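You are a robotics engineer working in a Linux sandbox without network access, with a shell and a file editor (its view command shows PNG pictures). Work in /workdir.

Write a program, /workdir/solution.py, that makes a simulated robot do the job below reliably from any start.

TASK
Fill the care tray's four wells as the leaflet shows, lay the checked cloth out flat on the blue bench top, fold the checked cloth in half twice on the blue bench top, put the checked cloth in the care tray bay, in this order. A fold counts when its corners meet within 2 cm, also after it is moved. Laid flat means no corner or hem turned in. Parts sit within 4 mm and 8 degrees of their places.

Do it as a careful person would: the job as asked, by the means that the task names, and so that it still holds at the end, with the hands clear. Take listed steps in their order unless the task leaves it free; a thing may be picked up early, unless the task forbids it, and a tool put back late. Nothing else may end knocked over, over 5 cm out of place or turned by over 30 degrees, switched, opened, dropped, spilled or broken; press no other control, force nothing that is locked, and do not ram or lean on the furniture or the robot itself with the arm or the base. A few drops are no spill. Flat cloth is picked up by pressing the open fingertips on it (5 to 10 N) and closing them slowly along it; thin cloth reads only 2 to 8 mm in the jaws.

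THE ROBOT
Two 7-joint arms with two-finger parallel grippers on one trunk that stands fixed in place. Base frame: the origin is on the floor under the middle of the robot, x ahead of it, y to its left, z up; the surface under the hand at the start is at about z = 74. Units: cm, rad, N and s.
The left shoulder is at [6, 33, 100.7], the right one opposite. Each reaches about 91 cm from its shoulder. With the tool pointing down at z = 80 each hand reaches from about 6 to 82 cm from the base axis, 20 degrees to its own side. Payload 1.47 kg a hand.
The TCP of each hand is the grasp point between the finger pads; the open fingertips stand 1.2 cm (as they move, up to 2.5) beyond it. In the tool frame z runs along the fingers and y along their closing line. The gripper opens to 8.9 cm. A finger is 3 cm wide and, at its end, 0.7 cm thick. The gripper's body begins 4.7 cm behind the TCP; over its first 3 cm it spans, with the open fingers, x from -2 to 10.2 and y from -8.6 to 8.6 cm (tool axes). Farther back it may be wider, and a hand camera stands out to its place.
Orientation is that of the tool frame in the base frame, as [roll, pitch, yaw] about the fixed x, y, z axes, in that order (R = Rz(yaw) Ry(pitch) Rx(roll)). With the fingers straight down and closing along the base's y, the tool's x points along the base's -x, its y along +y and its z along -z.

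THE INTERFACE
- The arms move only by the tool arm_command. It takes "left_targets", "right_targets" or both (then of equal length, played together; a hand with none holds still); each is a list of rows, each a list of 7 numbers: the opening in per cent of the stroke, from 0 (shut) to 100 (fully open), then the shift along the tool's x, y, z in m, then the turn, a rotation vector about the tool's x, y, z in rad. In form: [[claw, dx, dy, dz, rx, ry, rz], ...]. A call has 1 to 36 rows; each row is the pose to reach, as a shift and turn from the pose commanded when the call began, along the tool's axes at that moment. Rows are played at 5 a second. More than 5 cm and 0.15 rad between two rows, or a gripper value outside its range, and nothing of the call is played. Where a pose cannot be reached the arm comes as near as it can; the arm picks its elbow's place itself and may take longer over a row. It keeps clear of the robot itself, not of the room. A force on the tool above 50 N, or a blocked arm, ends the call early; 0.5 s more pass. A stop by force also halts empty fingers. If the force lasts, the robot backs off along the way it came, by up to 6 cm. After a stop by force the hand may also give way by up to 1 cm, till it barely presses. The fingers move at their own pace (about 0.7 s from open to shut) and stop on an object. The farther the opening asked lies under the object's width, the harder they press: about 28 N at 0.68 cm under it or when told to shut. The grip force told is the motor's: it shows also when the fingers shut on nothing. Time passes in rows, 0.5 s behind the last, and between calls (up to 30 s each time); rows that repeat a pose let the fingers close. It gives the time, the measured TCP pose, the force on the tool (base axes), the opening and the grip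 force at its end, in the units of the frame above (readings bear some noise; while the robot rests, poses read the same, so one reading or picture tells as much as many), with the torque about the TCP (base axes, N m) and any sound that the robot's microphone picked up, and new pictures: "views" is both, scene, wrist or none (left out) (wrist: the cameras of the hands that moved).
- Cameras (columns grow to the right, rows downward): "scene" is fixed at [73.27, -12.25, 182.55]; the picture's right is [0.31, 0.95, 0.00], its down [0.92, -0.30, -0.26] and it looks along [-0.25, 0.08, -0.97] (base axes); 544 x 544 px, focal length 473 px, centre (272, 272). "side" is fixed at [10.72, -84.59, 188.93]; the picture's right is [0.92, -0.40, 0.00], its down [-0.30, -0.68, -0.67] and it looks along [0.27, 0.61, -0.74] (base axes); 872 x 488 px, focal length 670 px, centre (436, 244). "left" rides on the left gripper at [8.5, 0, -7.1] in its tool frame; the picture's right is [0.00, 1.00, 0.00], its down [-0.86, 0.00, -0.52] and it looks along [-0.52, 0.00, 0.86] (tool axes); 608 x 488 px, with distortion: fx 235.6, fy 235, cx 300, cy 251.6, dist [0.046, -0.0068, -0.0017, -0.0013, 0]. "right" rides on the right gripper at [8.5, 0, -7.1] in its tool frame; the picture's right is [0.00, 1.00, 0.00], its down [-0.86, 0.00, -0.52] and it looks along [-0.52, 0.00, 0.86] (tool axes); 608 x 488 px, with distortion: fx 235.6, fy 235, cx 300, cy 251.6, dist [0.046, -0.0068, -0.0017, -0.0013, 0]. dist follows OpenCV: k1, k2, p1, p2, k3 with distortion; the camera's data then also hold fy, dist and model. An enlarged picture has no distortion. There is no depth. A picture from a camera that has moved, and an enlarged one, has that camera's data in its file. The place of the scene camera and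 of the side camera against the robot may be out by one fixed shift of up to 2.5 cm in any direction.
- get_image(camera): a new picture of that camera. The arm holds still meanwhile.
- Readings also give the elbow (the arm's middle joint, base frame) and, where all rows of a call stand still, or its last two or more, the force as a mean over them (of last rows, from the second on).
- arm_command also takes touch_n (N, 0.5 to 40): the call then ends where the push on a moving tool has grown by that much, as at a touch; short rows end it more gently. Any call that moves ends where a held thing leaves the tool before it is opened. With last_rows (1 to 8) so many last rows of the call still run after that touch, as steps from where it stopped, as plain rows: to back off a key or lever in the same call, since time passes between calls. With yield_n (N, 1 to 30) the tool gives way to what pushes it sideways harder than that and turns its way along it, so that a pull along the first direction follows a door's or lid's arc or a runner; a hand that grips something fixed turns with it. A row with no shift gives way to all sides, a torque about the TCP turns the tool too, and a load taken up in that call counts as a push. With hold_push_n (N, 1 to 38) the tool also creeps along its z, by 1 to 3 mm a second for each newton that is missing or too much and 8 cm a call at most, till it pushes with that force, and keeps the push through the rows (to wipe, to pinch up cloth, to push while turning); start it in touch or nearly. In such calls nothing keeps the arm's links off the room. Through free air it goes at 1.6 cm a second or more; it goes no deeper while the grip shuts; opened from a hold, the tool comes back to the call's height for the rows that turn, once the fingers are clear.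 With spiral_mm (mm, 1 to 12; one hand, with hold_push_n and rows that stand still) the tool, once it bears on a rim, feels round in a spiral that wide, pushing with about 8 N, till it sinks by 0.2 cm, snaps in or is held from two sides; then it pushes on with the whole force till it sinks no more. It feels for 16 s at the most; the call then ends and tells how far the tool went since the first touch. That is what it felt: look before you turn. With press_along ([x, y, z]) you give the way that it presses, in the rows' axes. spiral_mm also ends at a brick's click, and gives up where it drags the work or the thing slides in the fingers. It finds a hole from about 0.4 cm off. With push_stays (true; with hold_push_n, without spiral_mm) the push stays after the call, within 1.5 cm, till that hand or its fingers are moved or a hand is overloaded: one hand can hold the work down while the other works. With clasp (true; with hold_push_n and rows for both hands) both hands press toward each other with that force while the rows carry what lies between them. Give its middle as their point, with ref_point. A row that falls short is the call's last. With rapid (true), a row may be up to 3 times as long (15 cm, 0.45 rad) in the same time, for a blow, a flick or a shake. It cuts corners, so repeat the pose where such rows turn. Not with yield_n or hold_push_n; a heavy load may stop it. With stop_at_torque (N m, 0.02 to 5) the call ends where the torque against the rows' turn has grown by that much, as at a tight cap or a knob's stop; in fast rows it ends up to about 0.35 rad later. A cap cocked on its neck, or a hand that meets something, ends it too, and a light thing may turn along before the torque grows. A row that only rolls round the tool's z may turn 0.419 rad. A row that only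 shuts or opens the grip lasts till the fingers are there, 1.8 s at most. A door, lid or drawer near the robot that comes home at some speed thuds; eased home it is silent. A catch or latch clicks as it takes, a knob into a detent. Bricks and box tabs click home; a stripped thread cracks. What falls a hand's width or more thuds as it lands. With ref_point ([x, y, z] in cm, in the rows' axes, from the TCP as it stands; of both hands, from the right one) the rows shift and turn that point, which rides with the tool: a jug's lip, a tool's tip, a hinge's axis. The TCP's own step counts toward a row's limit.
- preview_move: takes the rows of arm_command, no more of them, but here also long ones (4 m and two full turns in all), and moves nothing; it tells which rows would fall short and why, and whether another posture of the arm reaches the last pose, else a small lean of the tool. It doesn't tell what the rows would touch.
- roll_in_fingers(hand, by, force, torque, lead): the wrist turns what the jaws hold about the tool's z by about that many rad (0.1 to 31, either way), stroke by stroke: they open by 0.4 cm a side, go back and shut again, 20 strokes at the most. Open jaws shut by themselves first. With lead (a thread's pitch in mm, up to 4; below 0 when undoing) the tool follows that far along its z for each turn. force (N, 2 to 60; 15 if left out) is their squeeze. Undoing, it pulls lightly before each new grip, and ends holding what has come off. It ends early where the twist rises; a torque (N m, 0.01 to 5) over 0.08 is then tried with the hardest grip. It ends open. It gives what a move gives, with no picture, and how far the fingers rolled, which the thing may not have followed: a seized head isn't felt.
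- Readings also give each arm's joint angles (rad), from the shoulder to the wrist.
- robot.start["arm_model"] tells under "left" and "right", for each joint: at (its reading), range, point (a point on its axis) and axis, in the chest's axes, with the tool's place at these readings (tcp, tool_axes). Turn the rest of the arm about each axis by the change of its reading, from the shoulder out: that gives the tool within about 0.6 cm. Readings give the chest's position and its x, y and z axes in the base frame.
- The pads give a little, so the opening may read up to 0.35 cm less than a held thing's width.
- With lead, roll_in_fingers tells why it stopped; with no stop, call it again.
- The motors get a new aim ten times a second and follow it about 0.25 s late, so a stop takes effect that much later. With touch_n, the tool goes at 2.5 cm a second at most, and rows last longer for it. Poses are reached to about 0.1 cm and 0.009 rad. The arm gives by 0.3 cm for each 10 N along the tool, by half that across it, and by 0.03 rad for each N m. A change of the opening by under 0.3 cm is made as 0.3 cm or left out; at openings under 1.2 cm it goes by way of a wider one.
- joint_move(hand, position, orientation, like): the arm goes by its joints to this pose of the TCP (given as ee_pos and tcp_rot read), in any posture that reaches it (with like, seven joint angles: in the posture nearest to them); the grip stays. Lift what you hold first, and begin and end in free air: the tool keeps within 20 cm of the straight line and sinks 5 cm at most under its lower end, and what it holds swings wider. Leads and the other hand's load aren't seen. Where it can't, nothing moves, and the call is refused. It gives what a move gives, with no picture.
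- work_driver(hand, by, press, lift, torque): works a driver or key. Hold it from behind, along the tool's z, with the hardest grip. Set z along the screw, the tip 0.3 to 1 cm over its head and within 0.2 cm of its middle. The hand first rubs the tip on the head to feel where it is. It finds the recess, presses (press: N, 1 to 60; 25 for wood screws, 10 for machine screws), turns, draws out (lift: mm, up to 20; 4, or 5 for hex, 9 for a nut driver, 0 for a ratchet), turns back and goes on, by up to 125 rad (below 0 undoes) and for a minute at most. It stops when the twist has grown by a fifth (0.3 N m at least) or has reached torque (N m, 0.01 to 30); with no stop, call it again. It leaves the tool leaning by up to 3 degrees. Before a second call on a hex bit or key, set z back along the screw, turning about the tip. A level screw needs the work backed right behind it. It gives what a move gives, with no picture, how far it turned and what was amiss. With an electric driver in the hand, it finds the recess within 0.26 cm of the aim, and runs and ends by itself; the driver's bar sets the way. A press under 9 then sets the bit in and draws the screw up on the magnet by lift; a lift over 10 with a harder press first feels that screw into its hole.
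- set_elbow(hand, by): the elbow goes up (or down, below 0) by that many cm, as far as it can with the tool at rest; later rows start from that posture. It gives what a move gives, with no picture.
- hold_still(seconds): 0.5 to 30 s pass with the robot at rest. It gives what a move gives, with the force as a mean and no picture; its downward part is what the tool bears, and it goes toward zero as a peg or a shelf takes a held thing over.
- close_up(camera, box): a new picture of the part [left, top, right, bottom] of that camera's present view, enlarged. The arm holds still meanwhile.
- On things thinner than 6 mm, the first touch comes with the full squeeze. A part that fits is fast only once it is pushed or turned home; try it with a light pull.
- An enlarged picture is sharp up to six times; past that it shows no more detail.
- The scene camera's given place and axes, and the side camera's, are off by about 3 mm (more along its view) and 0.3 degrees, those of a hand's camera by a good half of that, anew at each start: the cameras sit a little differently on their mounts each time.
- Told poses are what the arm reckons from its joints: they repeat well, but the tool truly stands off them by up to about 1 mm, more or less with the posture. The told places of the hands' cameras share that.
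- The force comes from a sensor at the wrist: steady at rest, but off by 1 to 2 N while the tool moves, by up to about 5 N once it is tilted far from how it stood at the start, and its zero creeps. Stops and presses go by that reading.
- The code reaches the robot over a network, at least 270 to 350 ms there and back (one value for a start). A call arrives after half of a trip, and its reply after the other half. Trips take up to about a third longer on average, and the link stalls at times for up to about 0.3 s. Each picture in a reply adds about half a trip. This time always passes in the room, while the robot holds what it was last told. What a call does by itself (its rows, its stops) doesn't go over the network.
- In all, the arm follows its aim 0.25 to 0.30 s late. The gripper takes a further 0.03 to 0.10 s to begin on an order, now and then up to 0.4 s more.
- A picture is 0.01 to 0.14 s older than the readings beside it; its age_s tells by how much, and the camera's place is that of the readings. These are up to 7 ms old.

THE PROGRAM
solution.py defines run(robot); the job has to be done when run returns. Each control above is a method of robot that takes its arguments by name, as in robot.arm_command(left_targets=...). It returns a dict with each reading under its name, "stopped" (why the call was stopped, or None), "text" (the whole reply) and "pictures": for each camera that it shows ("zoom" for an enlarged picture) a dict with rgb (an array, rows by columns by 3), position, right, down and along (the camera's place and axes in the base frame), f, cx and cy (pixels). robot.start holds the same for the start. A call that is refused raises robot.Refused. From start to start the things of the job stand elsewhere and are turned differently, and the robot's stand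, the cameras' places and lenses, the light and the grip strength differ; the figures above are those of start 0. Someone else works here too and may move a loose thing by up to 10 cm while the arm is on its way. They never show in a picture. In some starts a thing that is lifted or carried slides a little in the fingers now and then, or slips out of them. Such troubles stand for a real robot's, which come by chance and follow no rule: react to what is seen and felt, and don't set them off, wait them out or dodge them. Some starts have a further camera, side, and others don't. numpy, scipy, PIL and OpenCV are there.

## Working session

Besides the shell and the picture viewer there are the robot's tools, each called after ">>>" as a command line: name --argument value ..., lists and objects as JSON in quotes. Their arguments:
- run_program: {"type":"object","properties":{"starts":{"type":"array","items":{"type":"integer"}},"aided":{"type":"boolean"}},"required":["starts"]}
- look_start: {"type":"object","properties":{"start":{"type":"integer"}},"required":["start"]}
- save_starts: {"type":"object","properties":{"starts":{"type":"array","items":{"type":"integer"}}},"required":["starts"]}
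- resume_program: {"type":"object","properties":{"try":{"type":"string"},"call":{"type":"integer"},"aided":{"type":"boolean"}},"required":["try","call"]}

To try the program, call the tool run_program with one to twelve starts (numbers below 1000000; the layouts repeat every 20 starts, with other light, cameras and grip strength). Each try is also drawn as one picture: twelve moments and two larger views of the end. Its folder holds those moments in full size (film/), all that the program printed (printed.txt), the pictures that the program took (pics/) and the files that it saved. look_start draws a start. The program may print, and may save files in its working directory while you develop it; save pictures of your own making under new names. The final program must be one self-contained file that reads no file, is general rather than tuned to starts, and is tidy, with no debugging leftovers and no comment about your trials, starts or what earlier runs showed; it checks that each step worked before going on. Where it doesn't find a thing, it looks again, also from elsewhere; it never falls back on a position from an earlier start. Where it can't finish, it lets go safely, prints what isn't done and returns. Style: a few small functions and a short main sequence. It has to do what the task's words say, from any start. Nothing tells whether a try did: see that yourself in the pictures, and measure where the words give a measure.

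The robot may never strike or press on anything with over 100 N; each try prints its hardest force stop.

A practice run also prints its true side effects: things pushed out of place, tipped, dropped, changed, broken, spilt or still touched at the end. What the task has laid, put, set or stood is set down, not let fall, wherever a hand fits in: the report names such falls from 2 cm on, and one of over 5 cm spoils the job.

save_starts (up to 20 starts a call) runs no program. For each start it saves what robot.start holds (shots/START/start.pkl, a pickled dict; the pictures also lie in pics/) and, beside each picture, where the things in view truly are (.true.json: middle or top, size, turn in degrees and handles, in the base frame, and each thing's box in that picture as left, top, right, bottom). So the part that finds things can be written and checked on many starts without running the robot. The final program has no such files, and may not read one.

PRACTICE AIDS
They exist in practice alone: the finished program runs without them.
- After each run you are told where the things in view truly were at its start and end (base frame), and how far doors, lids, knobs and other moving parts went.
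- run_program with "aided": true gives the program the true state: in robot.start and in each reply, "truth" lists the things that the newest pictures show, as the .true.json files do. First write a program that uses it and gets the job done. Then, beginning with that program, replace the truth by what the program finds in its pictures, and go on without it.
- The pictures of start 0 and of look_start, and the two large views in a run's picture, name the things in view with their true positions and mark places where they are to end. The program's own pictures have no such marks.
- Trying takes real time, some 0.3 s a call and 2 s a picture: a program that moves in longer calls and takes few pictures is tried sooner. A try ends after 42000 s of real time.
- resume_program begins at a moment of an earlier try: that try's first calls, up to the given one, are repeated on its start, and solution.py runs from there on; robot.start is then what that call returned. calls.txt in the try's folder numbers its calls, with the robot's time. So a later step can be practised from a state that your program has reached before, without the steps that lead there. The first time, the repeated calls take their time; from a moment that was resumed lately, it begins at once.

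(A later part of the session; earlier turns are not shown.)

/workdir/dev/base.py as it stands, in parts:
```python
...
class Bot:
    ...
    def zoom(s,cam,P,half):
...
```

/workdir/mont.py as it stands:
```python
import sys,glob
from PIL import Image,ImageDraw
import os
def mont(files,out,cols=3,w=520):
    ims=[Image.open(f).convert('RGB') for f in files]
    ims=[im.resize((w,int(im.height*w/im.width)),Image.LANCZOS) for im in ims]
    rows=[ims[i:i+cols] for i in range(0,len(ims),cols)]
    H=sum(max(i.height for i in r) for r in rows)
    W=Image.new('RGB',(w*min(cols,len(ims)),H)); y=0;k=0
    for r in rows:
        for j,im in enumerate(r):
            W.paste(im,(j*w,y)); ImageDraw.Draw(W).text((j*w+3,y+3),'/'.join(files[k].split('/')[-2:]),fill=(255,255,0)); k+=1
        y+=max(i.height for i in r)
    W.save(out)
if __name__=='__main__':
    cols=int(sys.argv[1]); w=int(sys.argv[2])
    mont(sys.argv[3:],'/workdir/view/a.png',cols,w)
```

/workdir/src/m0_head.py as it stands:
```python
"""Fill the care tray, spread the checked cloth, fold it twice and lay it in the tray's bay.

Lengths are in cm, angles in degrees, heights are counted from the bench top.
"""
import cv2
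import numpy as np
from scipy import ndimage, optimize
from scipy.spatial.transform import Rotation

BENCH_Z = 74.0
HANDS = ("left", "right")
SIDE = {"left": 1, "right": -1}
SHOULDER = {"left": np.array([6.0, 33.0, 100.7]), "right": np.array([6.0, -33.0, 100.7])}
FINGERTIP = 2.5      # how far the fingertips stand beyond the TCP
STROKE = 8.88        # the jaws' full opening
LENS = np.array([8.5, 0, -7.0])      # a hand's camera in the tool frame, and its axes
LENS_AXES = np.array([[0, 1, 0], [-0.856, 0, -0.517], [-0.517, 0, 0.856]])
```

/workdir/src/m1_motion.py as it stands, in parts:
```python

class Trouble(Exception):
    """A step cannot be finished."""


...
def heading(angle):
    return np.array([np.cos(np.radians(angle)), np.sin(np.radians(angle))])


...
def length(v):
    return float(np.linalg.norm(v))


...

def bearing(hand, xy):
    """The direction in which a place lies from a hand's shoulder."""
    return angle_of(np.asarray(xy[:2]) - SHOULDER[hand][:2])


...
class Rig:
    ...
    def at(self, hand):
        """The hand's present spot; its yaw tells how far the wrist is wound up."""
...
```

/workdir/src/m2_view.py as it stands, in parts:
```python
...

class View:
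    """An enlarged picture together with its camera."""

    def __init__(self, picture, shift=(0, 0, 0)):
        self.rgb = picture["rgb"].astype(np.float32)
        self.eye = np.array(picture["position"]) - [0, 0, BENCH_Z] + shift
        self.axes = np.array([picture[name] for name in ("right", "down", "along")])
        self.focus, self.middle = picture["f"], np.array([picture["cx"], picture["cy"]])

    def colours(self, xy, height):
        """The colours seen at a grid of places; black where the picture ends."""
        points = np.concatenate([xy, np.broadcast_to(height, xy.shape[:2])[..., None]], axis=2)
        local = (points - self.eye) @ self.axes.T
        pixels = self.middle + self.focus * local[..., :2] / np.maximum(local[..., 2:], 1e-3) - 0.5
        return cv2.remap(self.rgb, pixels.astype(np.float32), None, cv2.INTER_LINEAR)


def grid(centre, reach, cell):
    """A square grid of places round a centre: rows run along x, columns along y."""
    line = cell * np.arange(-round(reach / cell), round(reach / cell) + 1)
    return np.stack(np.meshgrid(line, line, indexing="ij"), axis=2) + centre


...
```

```bash
cd /workdir; python3 mont.py 4 480 $(ls runs/029_start8/pics/*zoom.png runs/029_start15/pics/*zoom.png)
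```

```text
(no output)
```

View /workdir/view/a.png

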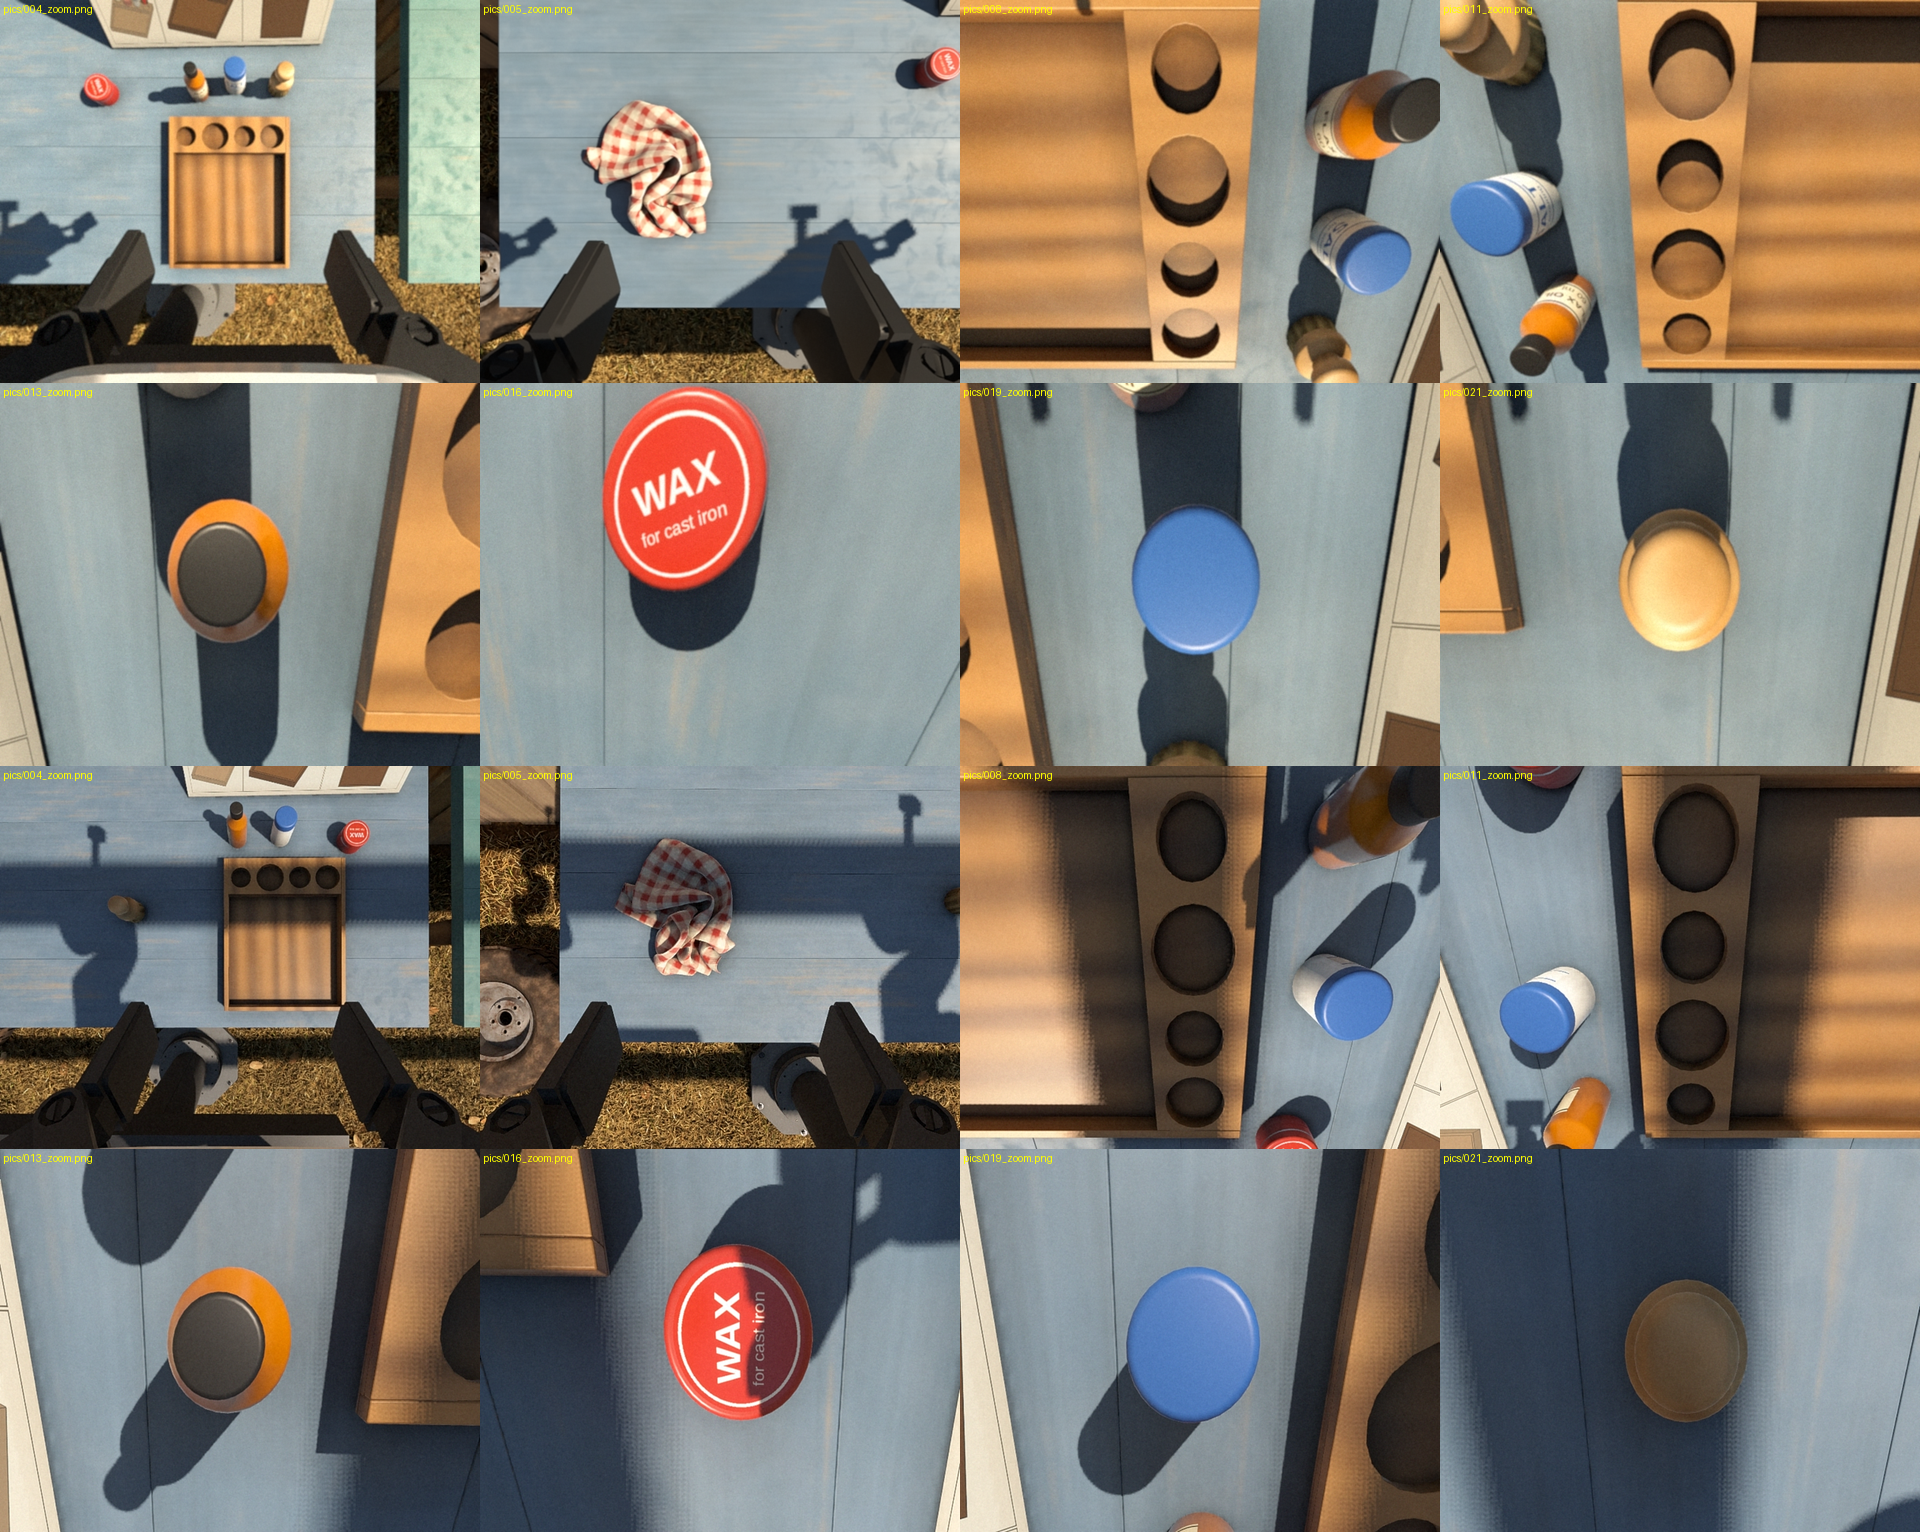

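```bash
cd /workdir; mkdir -p data; for d in runs/029_* runs/030_* runs/031_*; do n=${d##*start}; ln -sfn ../$d data/$n; done
cat > dev/off.py <<'E'
import json,glob,pickle,numpy as np,cv2,os
from PIL import Image
def load(*mods):
    g={}
    exec(''.join(open('/workdir/src/'+m+'.py').read() for m in mods),g); return g
def pic(f):
    j=json.load(open(f[:-4]+'.json')); j['rgb']=np.array(Image.open(f).convert('RGB')); return j
def zooms(n): return sorted(glob.glob(f'/workdir/data/{n}/pics/*zoom.png'))
def truth(n): return pickle.load(open(f'/workdir/data/{n}/truth.pkl','rb'))
def sheet(ims,cols,w,out='/workdir/view/a.png'):
    ims=[np.clip(i,0,255).astype('u1') for i in ims]; ims=[np.dstack([i]*3) if i.ndim==2 else i for i in ims]
    h=int(w*max(i.shape[0]/i.shape[1] for i in ims)); S=np.zeros((h*((len(ims)+cols-1)//cols),w*cols,3),'u1')
    for k,i in enumerate(ims):
        r=cv2.resize(i,(w,int(w*i.shape[0]/i.shape[1])),interpolation=cv2.INTER_AREA); S[k//cols*h:k//cols*h+r.shape[0],k%cols*w:k%cols*w+w]=r[:h]
    Image.fromarray(S).save(out)
E
python3 - <<'E'
import sys; sys.path.insert(0,'/workdir/dev')
from off import *
sheet([pic(zooms(n)[0])['rgb'][:400] for n in range(20)],4,480)
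E
```

```text
(no output)
```

View /workdir/view/a.png

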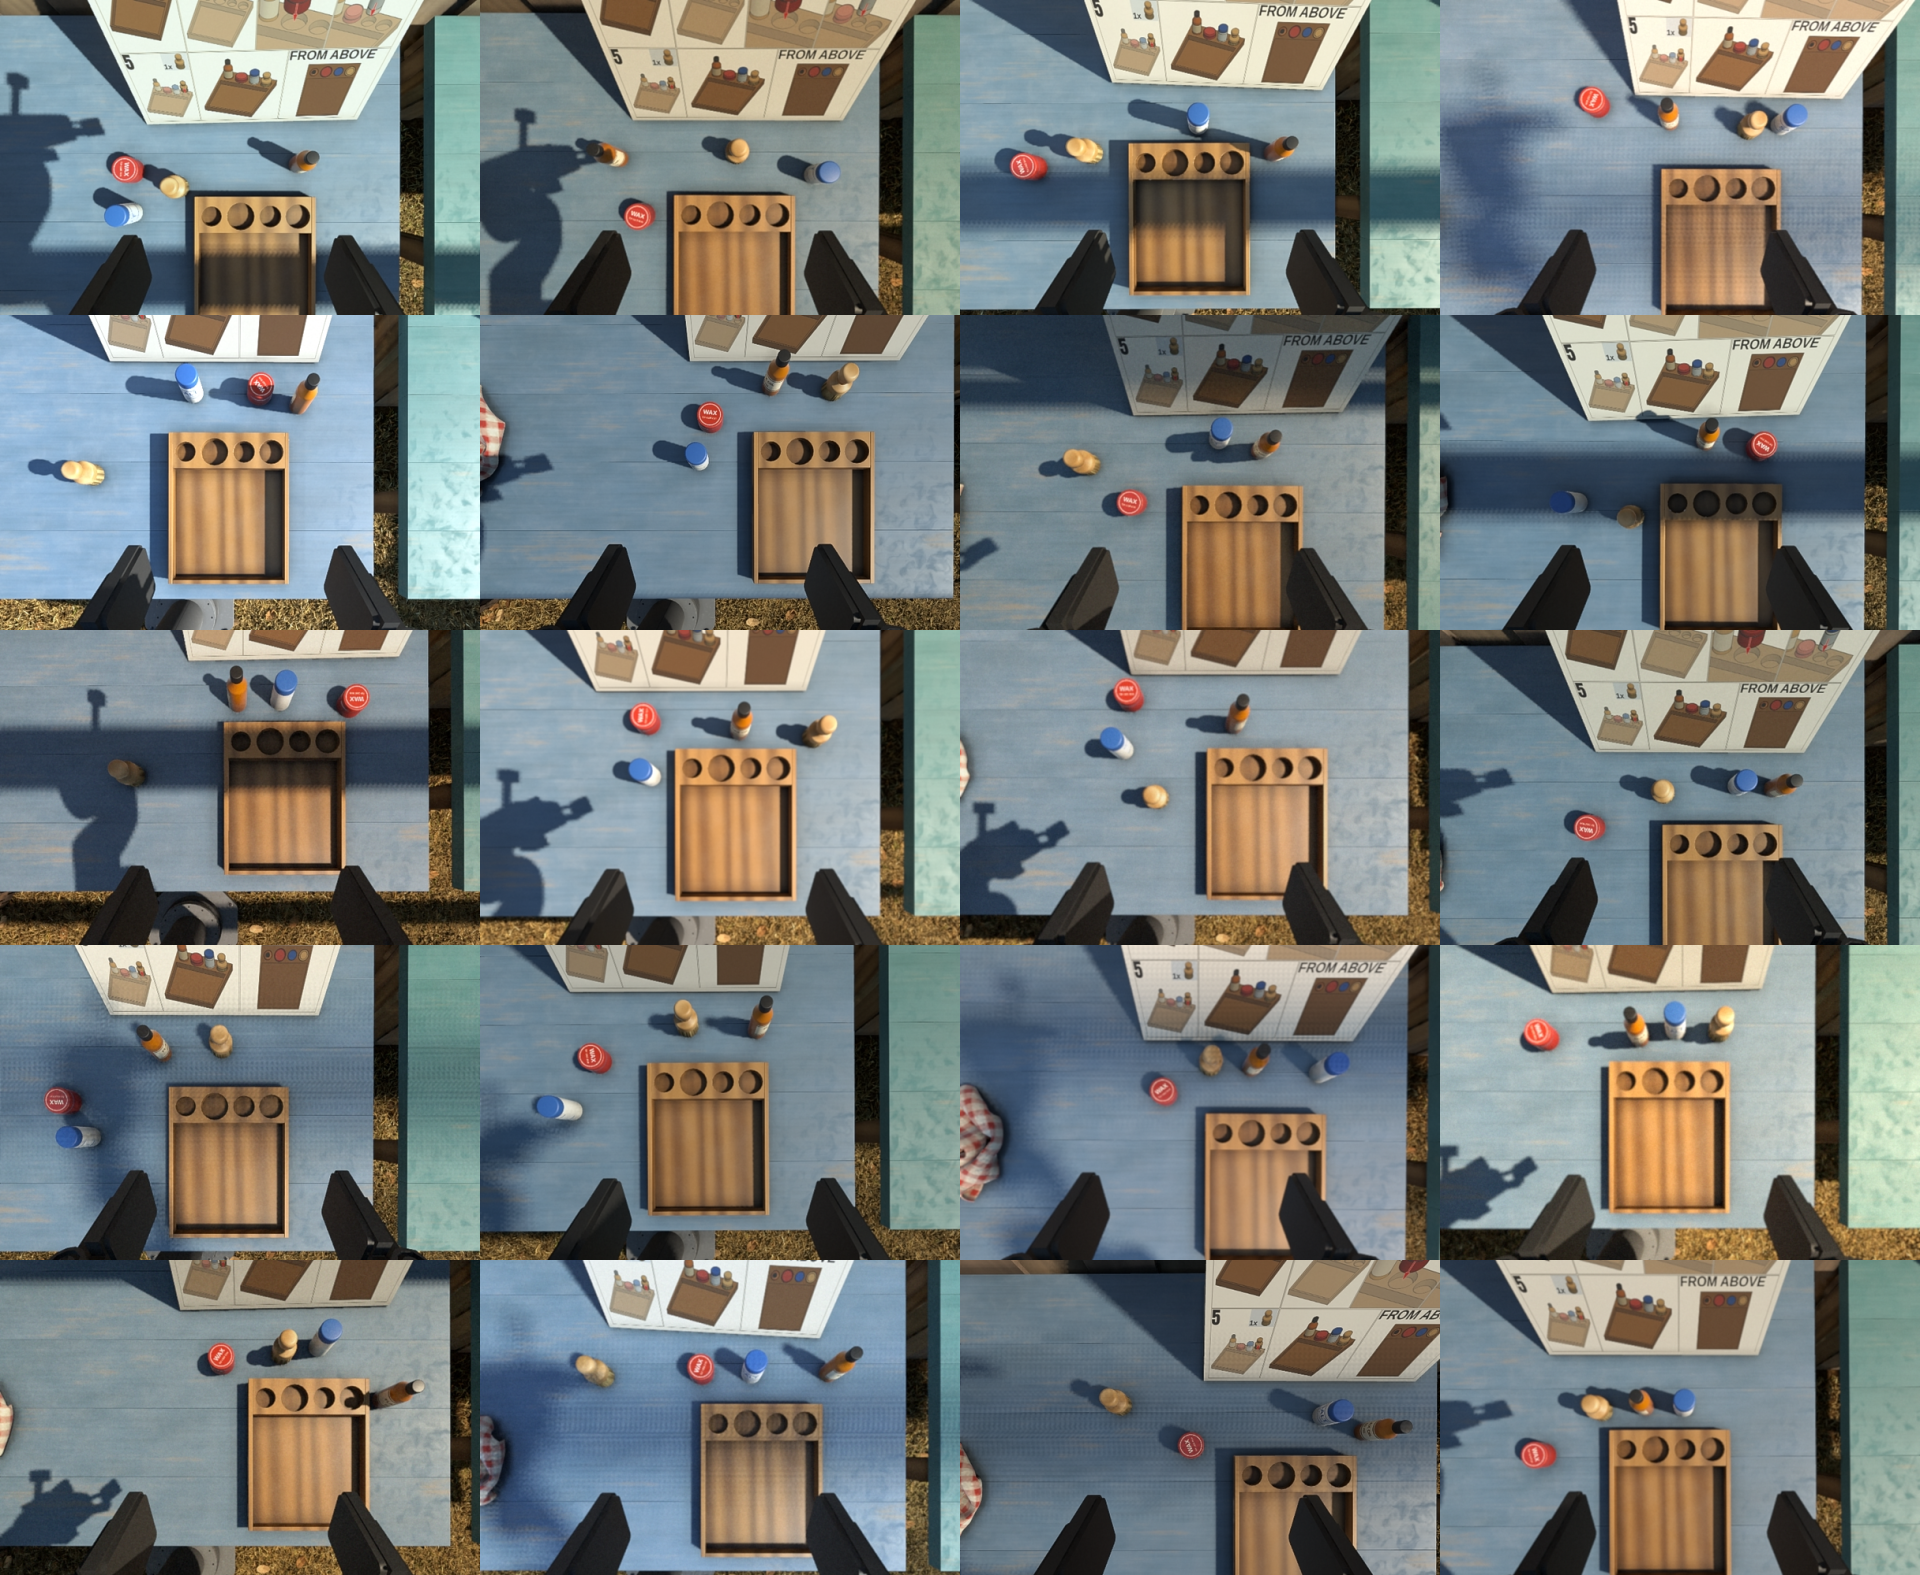

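```bash
cd /workdir; python3 - <<'E'
import sys; sys.path.insert(0,'/workdir/dev')
from off import *
import matplotlib; matplotlib.use('Agg')
E
python3 - <<'E'
import sys; sys.path.insert(0,'/workdir/dev')
from off import *
g=load('m0_head','m1_motion','m2_view'); globals().update(g)
def feat(c):
    l=np.log(c+6); return np.stack([l[...,0]-l[...,2], l[...,1]-(l[...,0]+l[...,2])/2, l.mean(-1)],-1)
names=['flax oil bottle','wax tin','scouring salt jar','pot brush']
S={}
def ring(c,r0,r1):
    return np.array([[c+r*heading(a) for a in range(0,360,6)] for r in np.linspace(r0,r1,6)])
for n in range(20):
    T=truth(n); z=zooms(n); V=[View(pic(f)) for f in z]
    b=np.array(T['blue bench top']['top'][:2]); G=grid(b+[-5,0],14,0.3)
    f=feat(V[0].colours(G,0)).reshape(-1,3); base=np.median(f,0)
    S.setdefault('base',[]).append(base[None]); S.setdefault('bench',[]).append(f[::10]-base)
    P=[np.array(T[k]['centre'][:2]) for k in names]
    def add(k,v,pts,h): S.setdefault(k,[]).append(feat(v.colours(pts,h)).reshape(-1,3)-base)
    add('cap',V[0],ring(P[0],0,.7),9.9); add('cap2',V[4],ring(P[0],0,.7),9.9); add('orange2',V[4],ring(P[0],1.6,1.7),6)
    add('red',V[0],ring(P[1],1.2,1.7),3.4); add('red2',V[5],ring(P[1],2.25,2.3),3.4)
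    add('blue',V[0],ring(P[2],0,1.4),7); add('blue2',V[6],ring(P[2],0,1.4),7)
    add('tan',V[0],ring(P[3],0,1.2),6.8); add('tan2',V[7],ring(P[3],0,1.2),6.8)
    t=np.array(T['care tray']['centre'][:2]); add('wood',V[0],grid(t+[5,0],6,.5),2)
np.set_printoptions(precision=2,suppress=True,linewidth=200)
for k,v in S.items():
    a=np.concatenate(v); print(k.ljust(8),*[np.percentile(a[:,i],[1,10,50,90,99]) for i in range(3)])
print(np.array([np.median(x,0) for x in S['blue']])[:,:2].T)
print(np.array([x[0] for x in S['base']]).T)
E
```

```text
base     [-0.47 -0.36 -0.28 -0.16 -0.12] [0.01 0.01 0.03 0.04 0.05] [4.2  4.58 4.92 5.16 5.24]
bench    [-0.43 -0.24  0.    0.11  1.12] [-0.39 -0.02  0.    0.01  0.03] [-1.36 -0.43  0.    0.27  0.81]
cap      [0.08 0.25 0.34 0.43 0.48] [-0.05 -0.03 -0.02 -0.    0.01] [-1.11 -1.   -0.66 -0.24  0.18]
cap2     [-0.23  0.01  0.29  0.4   0.45] [-0.08 -0.04 -0.02 -0.    0.05] [-1.74 -1.54 -0.83 -0.19  0.05]
orange2  [-0.25  0.2   0.95  1.88  2.93] [-0.12 -0.09 -0.01  0.29  0.77] [-1.18 -0.82 -0.28  0.2   0.64]
red      [0.56 0.84 1.3  1.73 1.81] [-0.53 -0.49 -0.4  -0.23 -0.12] [-1.19 -0.52 -0.18  0.34  0.89]
red2     [0.1  0.66 1.39 1.57 1.66] [-0.51 -0.48 -0.44 -0.21 -0.01] [-1.01 -0.6  -0.28  0.25  0.7 ]
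blue     [-0.79 -0.75 -0.66 -0.44 -0.17] [-0.09 -0.07 -0.02  0.    0.02] [-0.55 -0.36 -0.18  0.22  0.9 ]
blue2    [-0.83 -0.71 -0.63 -0.5  -0.39] [-0.1  -0.07 -0.03 -0.01  0.  ] [-0.6  -0.38 -0.18  0.24  0.69]
tan      [0.37 0.67 0.89 1.01 1.1 ] [-0.02  0.03  0.07  0.09  0.12] [-0.4  -0.16  0.12  0.41  1.01]
tan2     [0.59 0.7  0.89 1.   1.1 ] [0.01 0.02 0.06 0.09 0.13] [-0.37 -0.18  0.1   0.5   1.01]
wood     [0.29 0.65 0.9  1.02 1.18] [-0.06 -0.02  0.01  0.05  0.08] [-1.62 -0.77 -0.12  0.22  0.76]
[[-0.73 -0.25 -0.64 -0.45 -0.73 -0.72 -0.67 -0.77 -0.56 -0.74 -0.77 -0.54 -0.64 -0.75 -0.7  -0.68 -0.48 -0.55 -0.5  -0.67]
 [ 0.02 -0.07 -0.   -0.03 -0.   -0.02 -0.03 -0.07 -0.01 -0.01  0.   -0.06 -0.02 -0.01 -0.07 -0.01 -0.05 -0.02 -0.08 -0.02]]
[[-0.31 -0.16 -0.28 -0.29 -0.34 -0.3  -0.18 -0.36 -0.27 -0.2  -0.17 -0.28 -0.38 -0.29 -0.28 -0.11 -0.14 -0.49 -0.29 -0.23]
 [ 0.05  0.04  0.04  0.01  0.02  0.04  0.04  0.03  0.01  0.02  0.02  0.05  0.02  0.04  0.01  0.04  0.04  0.02  0.02  0.03]
 [ 4.94  4.16  4.77  4.92  5.25  4.92  4.93  4.6   4.35  5.15  5.07  4.92  4.64  4.88  4.94  5.22  5.01  4.83  4.62  4.96]]Traceback (most recent call last):
  File "<stdin>", line 3, in <module>
ModuleNotFoundError: No module named 'matplotlib'
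```

```bash
cd /workdir; cat >> src/m2_view.py <<'E'


def circle(radius, centre=(0, 0)):
    """An outline as rows of a point and the normal there."""
    return np.array([[*(centre + radius * heading(a)), *heading(a)] for a in np.arange(0, 360, 1.0)])


def edge_match(view, outline, height, places):
    """For each place of a grid, the share of an outline, laid round it, that runs along edges in the picture."""
    cell = places[1, 0, 0] - places[0, 0, 0]
    margin = int(np.abs(outline[:, :2]).max() / cell) + 4
    wider = grid(places.mean((0, 1)), (len(places) // 2 + margin) * cell, cell)
    tones = np.log(cv2.GaussianBlur(view.colours(wider, height), (0, 0), 1) + 6)
    tones += 1.5 * (tones - tones.mean(2, keepdims=True))
    gx, gy = np.gradient(tones, axis=(0, 1))
    tensor = np.stack([gx * gx, gx * gy, gy * gy]).mean(3)
    tensor /= tensor[0] + tensor[2] + 0.04 ** 2
    nx, ny = outline[:, 2:].T
    rows, columns = np.round(outline[:, :2].T / cell).astype(int) + margin
    score = 0
    for layer, weights in zip(tensor, (nx * nx - ny * ny, 4 * nx * ny, ny * ny - nx * nx)):
        kernel = np.zeros((2 * margin + 1,) * 2, np.float32)
        np.add.at(kernel, (rows, columns), weights / len(outline))
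        score = score + cv2.matchTemplate(layer, kernel, cv2.TM_CCORR)
    return score


def peak(score, places):
    """The best place, as the middle of the top of the score's highest hill, and its score."""
    best = np.unravel_index(np.argmax(score), score.shape)
    hills = ndimage.label(score >= score[best] - 0.1 * abs(score[best]))[0]
    return places[hills == hills[best]].mean(0), float(score[best])
E
python3 - <<'E'
import sys,time; sys.path.insert(0,'/workdir/dev')
from off import *
g=load('m0_head','m1_motion','m2_view'); globals().update(g)
np.set_printoptions(precision=2,suppress=True,linewidth=200)
R=[];t0=time.time()
for n in range(0,20,2):
    T=truth(n); z=zooms(n); t=np.array(T['care tray']['centre'][:2]); row=[]
    for y,r0 in zip((8.3,2.8,-2.9,-8.2),(2.0,2.75,2.2,2.45)):
      for v in (View(pic(z[2])),View(pic(z[3]))):
        G=grid(t+[10.8,y],1.2,0.04)
        best=max(((*peak(edge_match(v,circle(r),2.8,G),G),r) for r in np.arange(r0-.25,r0+.26,.05)),key=lambda a:a[1])
        row.append([*(best[0]-t),best[2],best[1]])
    R.append(row)
R=np.array(R); print(np.median(R,0)); print(R.std(0)); print(time.time()-t0)
names=['flax oil bottle','wax tin','scouring salt jar','pot brush']
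for k,nm in enumerate(names):
  for h in ([9.9,6],[3.4],[7],[6.5,4,2.5])[k]:
    acc=[]
    rs=np.arange(.7,2.8,.05)
    for n in (0,1,6,11,18):
        T=truth(n); v=View(pic(zooms(n)[4+k])); G=grid(np.array(T[nm]['centre'][:2]),.5,0.04)
        acc.append([edge_match(v,circle(r),h,G).max() for r in rs])
    a=np.mean(acc,0); print(nm,h,[(round(r,2),round(s,2)) for r,s,l,m in zip(rs[1:],a[1:],a,a[2:]) if s>l and s>m and s>.3])
E
```

```text
[[10.96  8.18  1.9   0.94]
 [10.86  8.32  1.9   0.95]
 [10.94  2.61  2.55  0.93]
 [10.87  2.8   2.57  0.92]
 [10.92 -3.04  2.05  0.91]
 [10.85 -2.84  2.02  0.92]
 [10.9  -8.26  2.3   0.89]
 [10.84 -8.05  2.3   0.93]]
[[0.15 0.12 0.03 0.01]
 [0.14 0.2  0.02 0.01]
 [0.16 0.12 0.02 0.01]
 [0.13 0.16 0.02 0.02]
 [0.16 0.17 0.03 0.05]
 [0.12 0.14 0.04 0.02]
 [0.17 0.21 0.03 0.07]
 [0.11 0.15 0.03 0.01]]
13.02886700630188
flax oil bottle 9.9 [(np.float64(1.05), np.float32(0.96)), (np.float64(1.25), np.float32(0.81)), (np.float64(1.4), np.float32(0.97))]
flax oil bottle 6 [(np.float64(1.35), np.float32(0.95)), (np.float64(1.6), np.float32(0.78)), (np.float64(1.8), np.float32(0.96))]
wax tin 3.4 [(np.float64(0.8), np.float32(0.36)), (np.float64(1.5), np.float32(0.46)), (np.float64(1.9), np.float32(0.99)), (np.float64(2.05), np.float32(0.98)), (np.float64(2.45), np.float32(0.98))]
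scouring salt jar 7 [(np.float64(1.9), np.float32(0.93))]
pot brush 6.5 [(np.float64(1.25), np.float32(0.47)), (np.float64(1.65), np.float32(0.69)), (np.float64(1.85), np.float32(0.95))]
pot brush 4 [(np.float64(1.45), np.float32(0.44)), (np.float64(1.9), np.float32(0.66)), (np.float64(2.15), np.float32(0.95))]
pot brush 2.5 [(np.float64(1.55), np.float32(0.43)), (np.float64(2.0), np.float32(0.65)), (np.float64(2.3), np.float32(0.95))]
```

```bash
cd /workdir; python3 - <<'E'
import sys,time; sys.path.insert(0,'/workdir/dev')
from off import *
ims=[pic(zooms(n)[k])['rgb'] for n,k in ((3,2),(3,3),(9,3),(13,3),(14,2),(19,2),(0,2),(15,3))]
sheet(ims,4,480)
E
```

```text
(no output)
```

View /workdir/view/a.png

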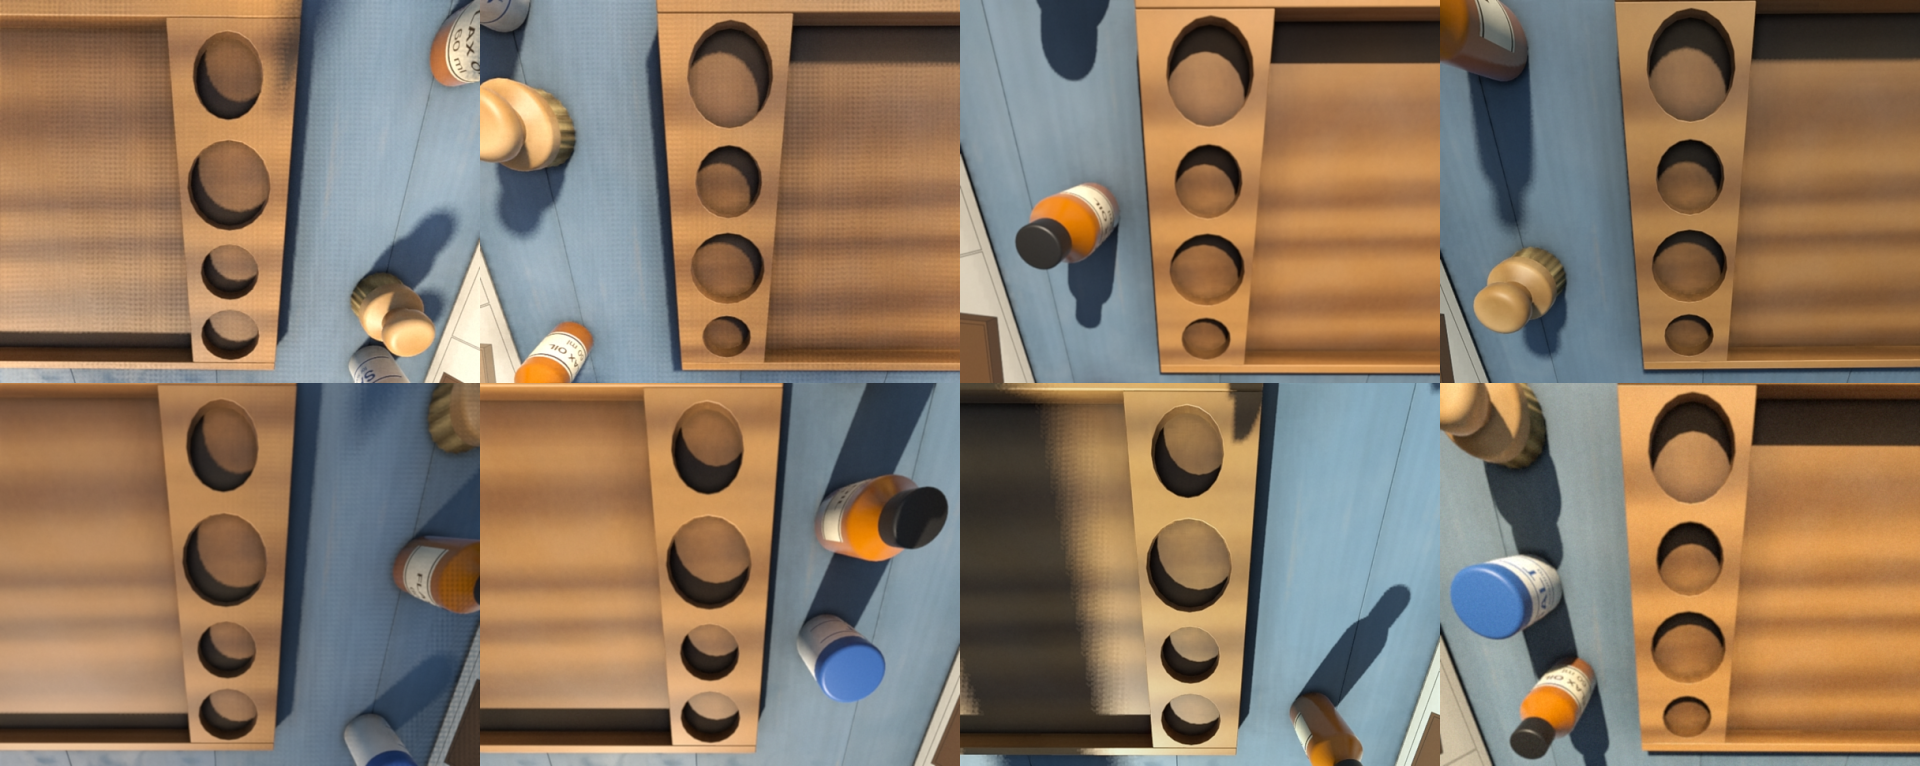

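```bash
cd /workdir; python3 - <<'E'
p='/workdir/src/m0_head.py'; s=open(p).read()
s=s.replace('import cv2\n','from collections import namedtuple\n\nimport cv2\n')
s=s.replace('''

class Trouble''','''
TRAY = np.array([14.6, 11.55])       # half its length and width
RIM, TRAY_FLOOR = 2.8, 0.6
BAY = np.array([-3.05, 0])           # in the tray's frame, like the wells

# The parts in the leaflet's order. Top is the radius of what shows from above, hold the fingertips' height.
Part = namedtuple("Part", "name radius height top hold well")
PARTS = (Part("flax oil bottle", 1.8, 9.9, 1.05, 3.6, (10.9, 8.25)),
         Part("wax tin", 2.5, 3.4, 2.45, 2.1, (10.9, 2.7)),
         Part("scouring salt jar", 1.95, 7.0, 1.9, 3.5, (10.9, -2.95)),
         Part("pot brush", 2.2, 7.1, 1.6, 2.1, (10.9, -8.15)))
BOTTLE, TIN, JAR, BRUSH = PARTS
PLAY = 0.1                           # between a part and the wall of its well


class Trouble''')
open(p,'w').write(s)
p='/workdir/src/m1_motion.py'; s=open(p).read()
s=s.replace('''def bearing(''','''def turned(points, angle):
    """Points in the plane, turned about the origin."""
    return np.asarray(points, float) @ np.array([heading(angle), heading(angle + 90)])


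def bearing(''',1)
open(p,'w').write(s)
p='/workdir/src/m2_view.py'; s=open(p).read()
s=s.replace('''        return cv2.remap(self.rgb, pixels.astype(np.float32), None, cv2.INTER_LINEAR)
''','''        return cv2.remap(self.rgb, pixels.astype(np.float32), None, cv2.INTER_LINEAR)

    def tints(self, xy, height):
        """Warmth, greenness and lightness at a grid of places, each against the bench's."""
        return np.moveaxis(tints(self.colours(xy, height)) - self.bench, 2, 0)
''')
s=s.replace('''np.array([picture["cx"], picture["cy"]])
''','''np.array([picture["cx"], picture["cy"]])
        seen = tints(self.rgb[::4, ::4]).reshape(-1, 3)
        blue = seen[(seen[:, 0] < -0.03) & (np.abs(seen[:, 1]) < 0.09) & (seen[:, 2] > 3.3)]
        self.bench = np.median(blue if len(blue) else seen, axis=0)
''')
s=s.replace('''class View:''','''def tints(rgb):
    red, green, blue = np.moveaxis(np.log(rgb + 6), -1, 0)
    return np.stack([red - blue, green - (red + blue) / 2, (red + green + blue) / 3], axis=-1)


def ramp(values, low, high):
    """Rises from 0 at low to 1 at high."""
    return np.clip((values - low) / (high - low), 0, 1)


class View:''')
open(p,'w').write(s)
E
cat > src/m3_find.py <<'E'


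# ---------------------------------------------------------------- finding the tray and the parts

class Tray(namedtuple("Tray", "centre turn")):
    def place(self, point):
        return self.centre + turned(point, self.turn)


def tray_outline():
    sides = [[*(TRAY * (n + along * n[::-1])), *n] for n in np.array([[1, 0], [0, 1], [-1, 0], [0, -1]])
             for along in np.linspace(-1, 1, 250)]
    return np.vstack([sides] + [circle(part.radius + PLAY, part.well) for part in PARTS])


def find_tray(view, near, reach, turns):
    """The tray by its outline and wells, or None."""
    outline, places = tray_outline(), grid(near, reach, 0.2)
    found = [(*peak(edge_match(view, turned(outline.reshape(-1, 2), turn).reshape(-1, 4), RIM, places), places), turn)
             for turn in turns]
    centre, score, turn = max(found, key=lambda f: f[1])
    if DEBUG: print('tray', centre, score, turn, np.median([f[1] for f in found]))
    return Tray(centre, turn) if score > 0.25 else None


def disc_mean(values, radius, cell, hole=0.0):
    """The mean of a map over a disc or ring round each of its places."""
    distance = np.linalg.norm(grid(0, radius, cell), axis=2)
    kernel = ((distance <= radius) & (distance >= hole)).astype(np.float32)
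    return cv2.filter2D(values.astype(np.float32), -1, kernel / kernel.sum())


def likeness(view, part, places):
    """How much the picture looks as if the part stood at each place."""
    cell = places[1, 0, 0] - places[0, 0, 0]
    warm, green, light = view.tints(places, part.height - 0.2)
    low_warm, low_green, _ = view.tints(places, 0.6 * part.height)
    if part is BOTTLE:
        colour = disc_mean(ramp(warm, 0.85, 0.6) * ramp(warm, -0.1, 0.1), part.top, cell)
        colour *= ramp(disc_mean(ramp(low_warm, 0.7, 1.2) * ramp(low_green, -0.25, -0.15), part.radius, cell), 0, 0.25)
    elif part is TIN:
        colour = ramp(disc_mean(ramp(green, -0.1, -0.25), part.top, cell), 0.3, 0.7)
    elif part is JAR:
        colour = disc_mean(ramp(warm - 0.28 * light, -0.1, -0.4), part.top, cell)
    else:
        colour = disc_mean(ramp(warm, 0.3, 0.55) * ramp(warm, 1.5, 1.2) * ramp(green, -0.15, -0.05), part.top, cell)
        colour *= disc_mean(ramp(low_warm, 0.2, 0.45), part.top, cell)
    ground = view.tints(places, 0)[0]
    free = disc_mean(ramp(ground, 0.25, 0.1), part.radius + 3, cell, part.radius + 0.5)
    edge = ndimage.maximum_filter(edge_match(view, circle(part.top), part.height - 0.2, places), 2)
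    return colour * ramp(free, 0.1, 0.45) * ramp(edge, -0.2, 0.7)
E
sed -i 's/^BENCH_Z = 74.0/DEBUG = True\nBENCH_Z = 74.0/' src/m0_head.py
python3 - <<'E'
import sys,time; sys.path.insert(0,'/workdir/dev')
from off import *
g=load('m0_head','m1_motion','m2_view','m3_find'); globals().update(g); g['DEBUG']=False
np.set_printoptions(precision=2,suppress=True,linewidth=200)
for n in range(20):
    T=truth(n); z=zooms(n); t=np.array(T['care tray']['centre'][:2]); v=View(pic(z[0])); t0=time.time()
    tr=find_tray(v,np.array([48,-30.]),25,range(-6,7,2)); t1=time.time()-t0
    G=grid(np.array([55,-25.]),42,0.2); out=[]
    for p in PARTS:
        s=likeness(v,p,G); xy,sc=peak(s,G); true=np.array(T[p.name]['centre'][:2])
        far=np.linalg.norm(G-true,axis=2)>4
        out.append('%.1f %.2f/%.2f'%(length(xy-true),sc,s[far].max()))
    print(n,tr and (tr.centre-t,tr.turn),'%.1fs'%t1,' | '.join(out),'%.1fs'%(time.time()-t0))
E
```

```text
Traceback (most recent call last):
  File "<stdin>", line 7, in <module>
  File "<string>", line 309, in find_tray
  File "<string>", line 302, in tray_outline
NameError: name 'TRAY' is not defined. Did you mean: 'Tray'?
```

```bash
cd /workdir; cat src/m0_head.py | head -30; grep -n "class Trouble" src/*.py
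```

```text
"""Fill the care tray, spread the checked cloth, fold it twice and lay it in the tray's bay.

Lengths are in cm, angles in degrees, heights are counted from the bench top.
"""
from collections import namedtuple

import cv2
import numpy as np
from scipy import ndimage, optimize
from scipy.spatial.transform import Rotation

DEBUG = True
BENCH_Z = 74.0
HANDS = ("left", "right")
SIDE = {"left": 1, "right": -1}
SHOULDER = {"left": np.array([6.0, 33.0, 100.7]), "right": np.array([6.0, -33.0, 100.7])}
FINGERTIP = 2.5      # how far the fingertips stand beyond the TCP
STROKE = 8.88        # the jaws' full opening
LENS = np.array([8.5, 0, -7.0])      # a hand's camera in the tool frame, and its axes
LENS_AXES = np.array([[0, 1, 0], [-0.856, 0, -0.517], [-0.517, 0, 0.856]])
src/m1_motion.py:3:class Trouble(Exception):
```

```bash
cd /workdir; cat >> src/m0_head.py <<'E'

TRAY = np.array([14.6, 11.55])       # half its length and width
RIM, TRAY_FLOOR = 2.8, 0.6
BAY = np.array([-3.05, 0])           # in the tray's frame, like the wells

# The parts in the leaflet's order. Top is the radius of what shows from above, hold the fingertips' height.
Part = namedtuple("Part", "name radius height top hold well")
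PARTS = (Part("flax oil bottle", 1.8, 9.9, 1.05, 3.6, (10.9, 8.25)),
         Part("wax tin", 2.5, 3.4, 2.45, 2.1, (10.9, 2.7)),
         Part("scouring salt jar", 1.95, 7.0, 1.9, 3.5, (10.9, -2.95)),
         Part("pot brush", 2.2, 7.1, 1.6, 2.1, (10.9, -8.15)))
BOTTLE, TIN, JAR, BRUSH = PARTS
PLAY = 0.1                           # between a part and the wall of its well
E
cat > dev/t_find.py <<'E'
import sys,time; sys.path.insert(0,'/workdir/dev')
from off import *
g=load('m0_head','m1_motion','m2_view','m3_find'); globals().update(g); g['DEBUG']=len(sys.argv)>1
np.set_printoptions(precision=2,suppress=True,linewidth=200)
for n in range(20):
    T=truth(n); z=zooms(n); t=np.array(T['care tray']['centre'][:2]); v=View(pic(z[0])); t0=time.time()
    tr=find_tray(v,np.array([48,-30.]),25,range(-6,7,2)); t1=time.time()-t0
    G=grid(np.array([55,-25.]),42,0.2); out=[]
    for p in PARTS:
        s=likeness(v,p,G); xy,sc=peak(s,G); true=np.array(T[p.name]['centre'][:2])
        far=np.linalg.norm(G-true,axis=2)>4
        out.append('%.1f %.2f/%.2f'%(length(xy-true),sc,s[far].max()))
    print(n,tr and (tr.centre-t,tr.turn),'%.1fs'%t1,' | '.join(out),'%.1fs'%(time.time()-t0))
E
python3 dev/t_find.py 1
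```

```text
tray [ 36.3 -27.8] 0.8957659006118774 0 0.6541528701782227
0 (array([-0.3,  0.2]), 0) 0.3s 0.3 0.97/0.49 | 0.2 1.00/0.04 | 0.2 0.99/0.02 | 0.5 0.92/0.52 0.7s
tray [ 36.5 -27.8] 0.905510425567627 0 0.6766412258148193
1 (array([-0.1,  0.2]), 0) 0.3s 0.2 0.98/0.48 | 0.3 1.00/0.05 | 0.3 0.66/0.07 | 0.3 0.91/0.53 0.7s
tray [ 46.7 -23.1] 0.9052305221557617 0 0.6528920531272888
2 (array([ 0.1, -0.1]), 0) 0.3s 0.4 0.99/0.41 | 0.3 1.00/0.14 | 0.1 0.97/0.12 | 0.3 1.00/0.62 0.7s
tray [ 41.5 -32.8] 0.8220218420028687 0 0.6283787488937378
3 (array([-0.1,  0.2]), 0) 0.3s 0.2 1.00/0.58 | 0.4 1.00/0.04 | 0.6 0.94/0.15 | 0.5 1.00/0.51 0.7s
tray [ 51.46 -23.  ] 0.9139432907104492 0 0.6441577672958374
4 (array([-0.14,  0.  ]), 0) 0.3s 0.2 0.92/0.40 | 0.4 1.00/0.01 | 0.3 0.96/0.24 | 0.3 0.98/0.66 0.7s
tray [ 51.63 -43.03] 0.8557572364807129 0 0.597271203994751
5 (array([ 0.03, -0.03]), 0) 0.3s 0.3 0.74/0.41 | 0.3 1.00/0.00 | 0.2 0.98/0.14 | 0.1 0.98/0.66 0.7s
tray [ 41.5 -33.2] 0.8501548767089844 0 0.5839034914970398
6 (array([-0.1, -0.2]), 0) 0.3s 0.2 0.93/0.64 | 0.5 1.00/0.00 | 0.4 0.95/0.22 | 0.7 0.97/0.55 0.7s
tray [ 41.58 -32.93] 0.9036921858787537 0 0.6964223384857178
7 (array([-0.02,  0.07]), 0) 0.3s 0.2 0.98/0.61 | 0.3 1.00/0.00 | 0.1 0.98/0.04 | 0.4 0.93/0.57 0.7s
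tray [ 56.33 -33.31] 0.9290566444396973 0 0.7514188289642334
8 (array([-0.27, -0.31]), 0) 0.2s 0.4 1.00/0.79 | 0.4 1.00/0.07 | 0.5 0.98/0.05 | 0.8 0.89/0.60 0.6s
tray [ 51.09 -27.94] 0.8983108401298523 0 0.6680682301521301
9 (array([-0.51,  0.06]), 0) 0.3s 0.5 0.95/0.59 | 0.4 1.00/0.05 | 0.5 1.00/0.17 | 0.7 0.94/0.64 0.6s
tray [ 51.28 -37.96] 0.8139649629592896 0 0.6013275384902954
10 (array([-0.32,  0.04]), 0) 0.2s 0.4 0.89/0.47 | 0.3 1.00/0.07 | 0.5 1.00/0.16 | 1.1 0.76/0.69 0.6s
tray [ 36.63 -33.17] 0.8446061611175537 0 0.5899755358695984
11 (array([ 0.03, -0.17]), 0) 0.3s 0.2 0.89/0.49 | 0.5 1.00/0.01 | 0.1 0.94/0.14 | 0.8 0.95/0.70 0.6s
tray [ 46.83 -22.83] 0.9276926517486572 0 0.6548474431037903
12 (array([0.23, 0.17]), 0) 0.3s 0.1 1.00/0.40 | 0.4 1.00/0.14 | 0.5 0.99/0.18 | 0.1 0.98/0.65 0.7s
tray [ 51.5 -22.8] 0.9151061177253723 0 0.6794559955596924
13 (array([-0.1,  0.2]), 0) 0.3s 0.2 0.94/0.44 | 0.5 1.00/0.05 | 0.3 1.00/0.24 | 0.1 0.97/0.59 0.7s
tray [ 41.8  -37.74] 0.8419064283370972 0 0.6370402574539185
14 (array([0.2 , 0.26]), 0) 0.2s 0.3 0.91/0.70 | 0.2 1.00/0.00 | 0.4 0.98/0.29 | 0.2 0.93/0.73 0.6s
tray [ 51.66 -23.  ] 0.8966200947761536 0 0.675622820854187
15 (array([0.06, 0.  ]), 0) 0.2s 0.0 0.95/0.51 | 0.2 1.00/0.11 | 0.1 0.96/0.10 | 0.2 0.86/0.58 0.6s
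tray [ 51.32 -38.16] 0.804607093334198 0 0.5787733793258667
16 (array([-0.28, -0.16]), 0) 0.2s 0.3 0.94/0.40 | 0.3 1.00/0.00 | 0.3 0.87/0.27 | 0.4 0.91/0.64 0.7s
tray [ 46.3 -33. ] 0.8790407776832581 0 0.6592572927474976
17 (array([-0.3,  0. ]), 0) 0.3s 0.2 0.96/0.60 | 0.3 1.00/0.00 | 0.3 0.99/0.16 | 0.3 0.99/0.73 0.7s
tray [ 36.5 -43.4] 0.8227567076683044 0 0.613893449306488
18 (array([-0.1, -0.4]), 0) 0.2s 0.7 0.92/0.49 | 0.1 1.00/0.00 | 0.2 0.95/0.28 | 0.4 0.99/0.93 0.7s
tray [ 41.26 -23.  ] 0.9210386276245117 0 0.6483701467514038
19 (array([-0.34,  0.  ]), 0) 0.3s 0.3 0.84/0.63 | 0.3 1.00/0.08 | 0.3 0.94/0.15 | 0.3 0.98/0.58 0.7s
```

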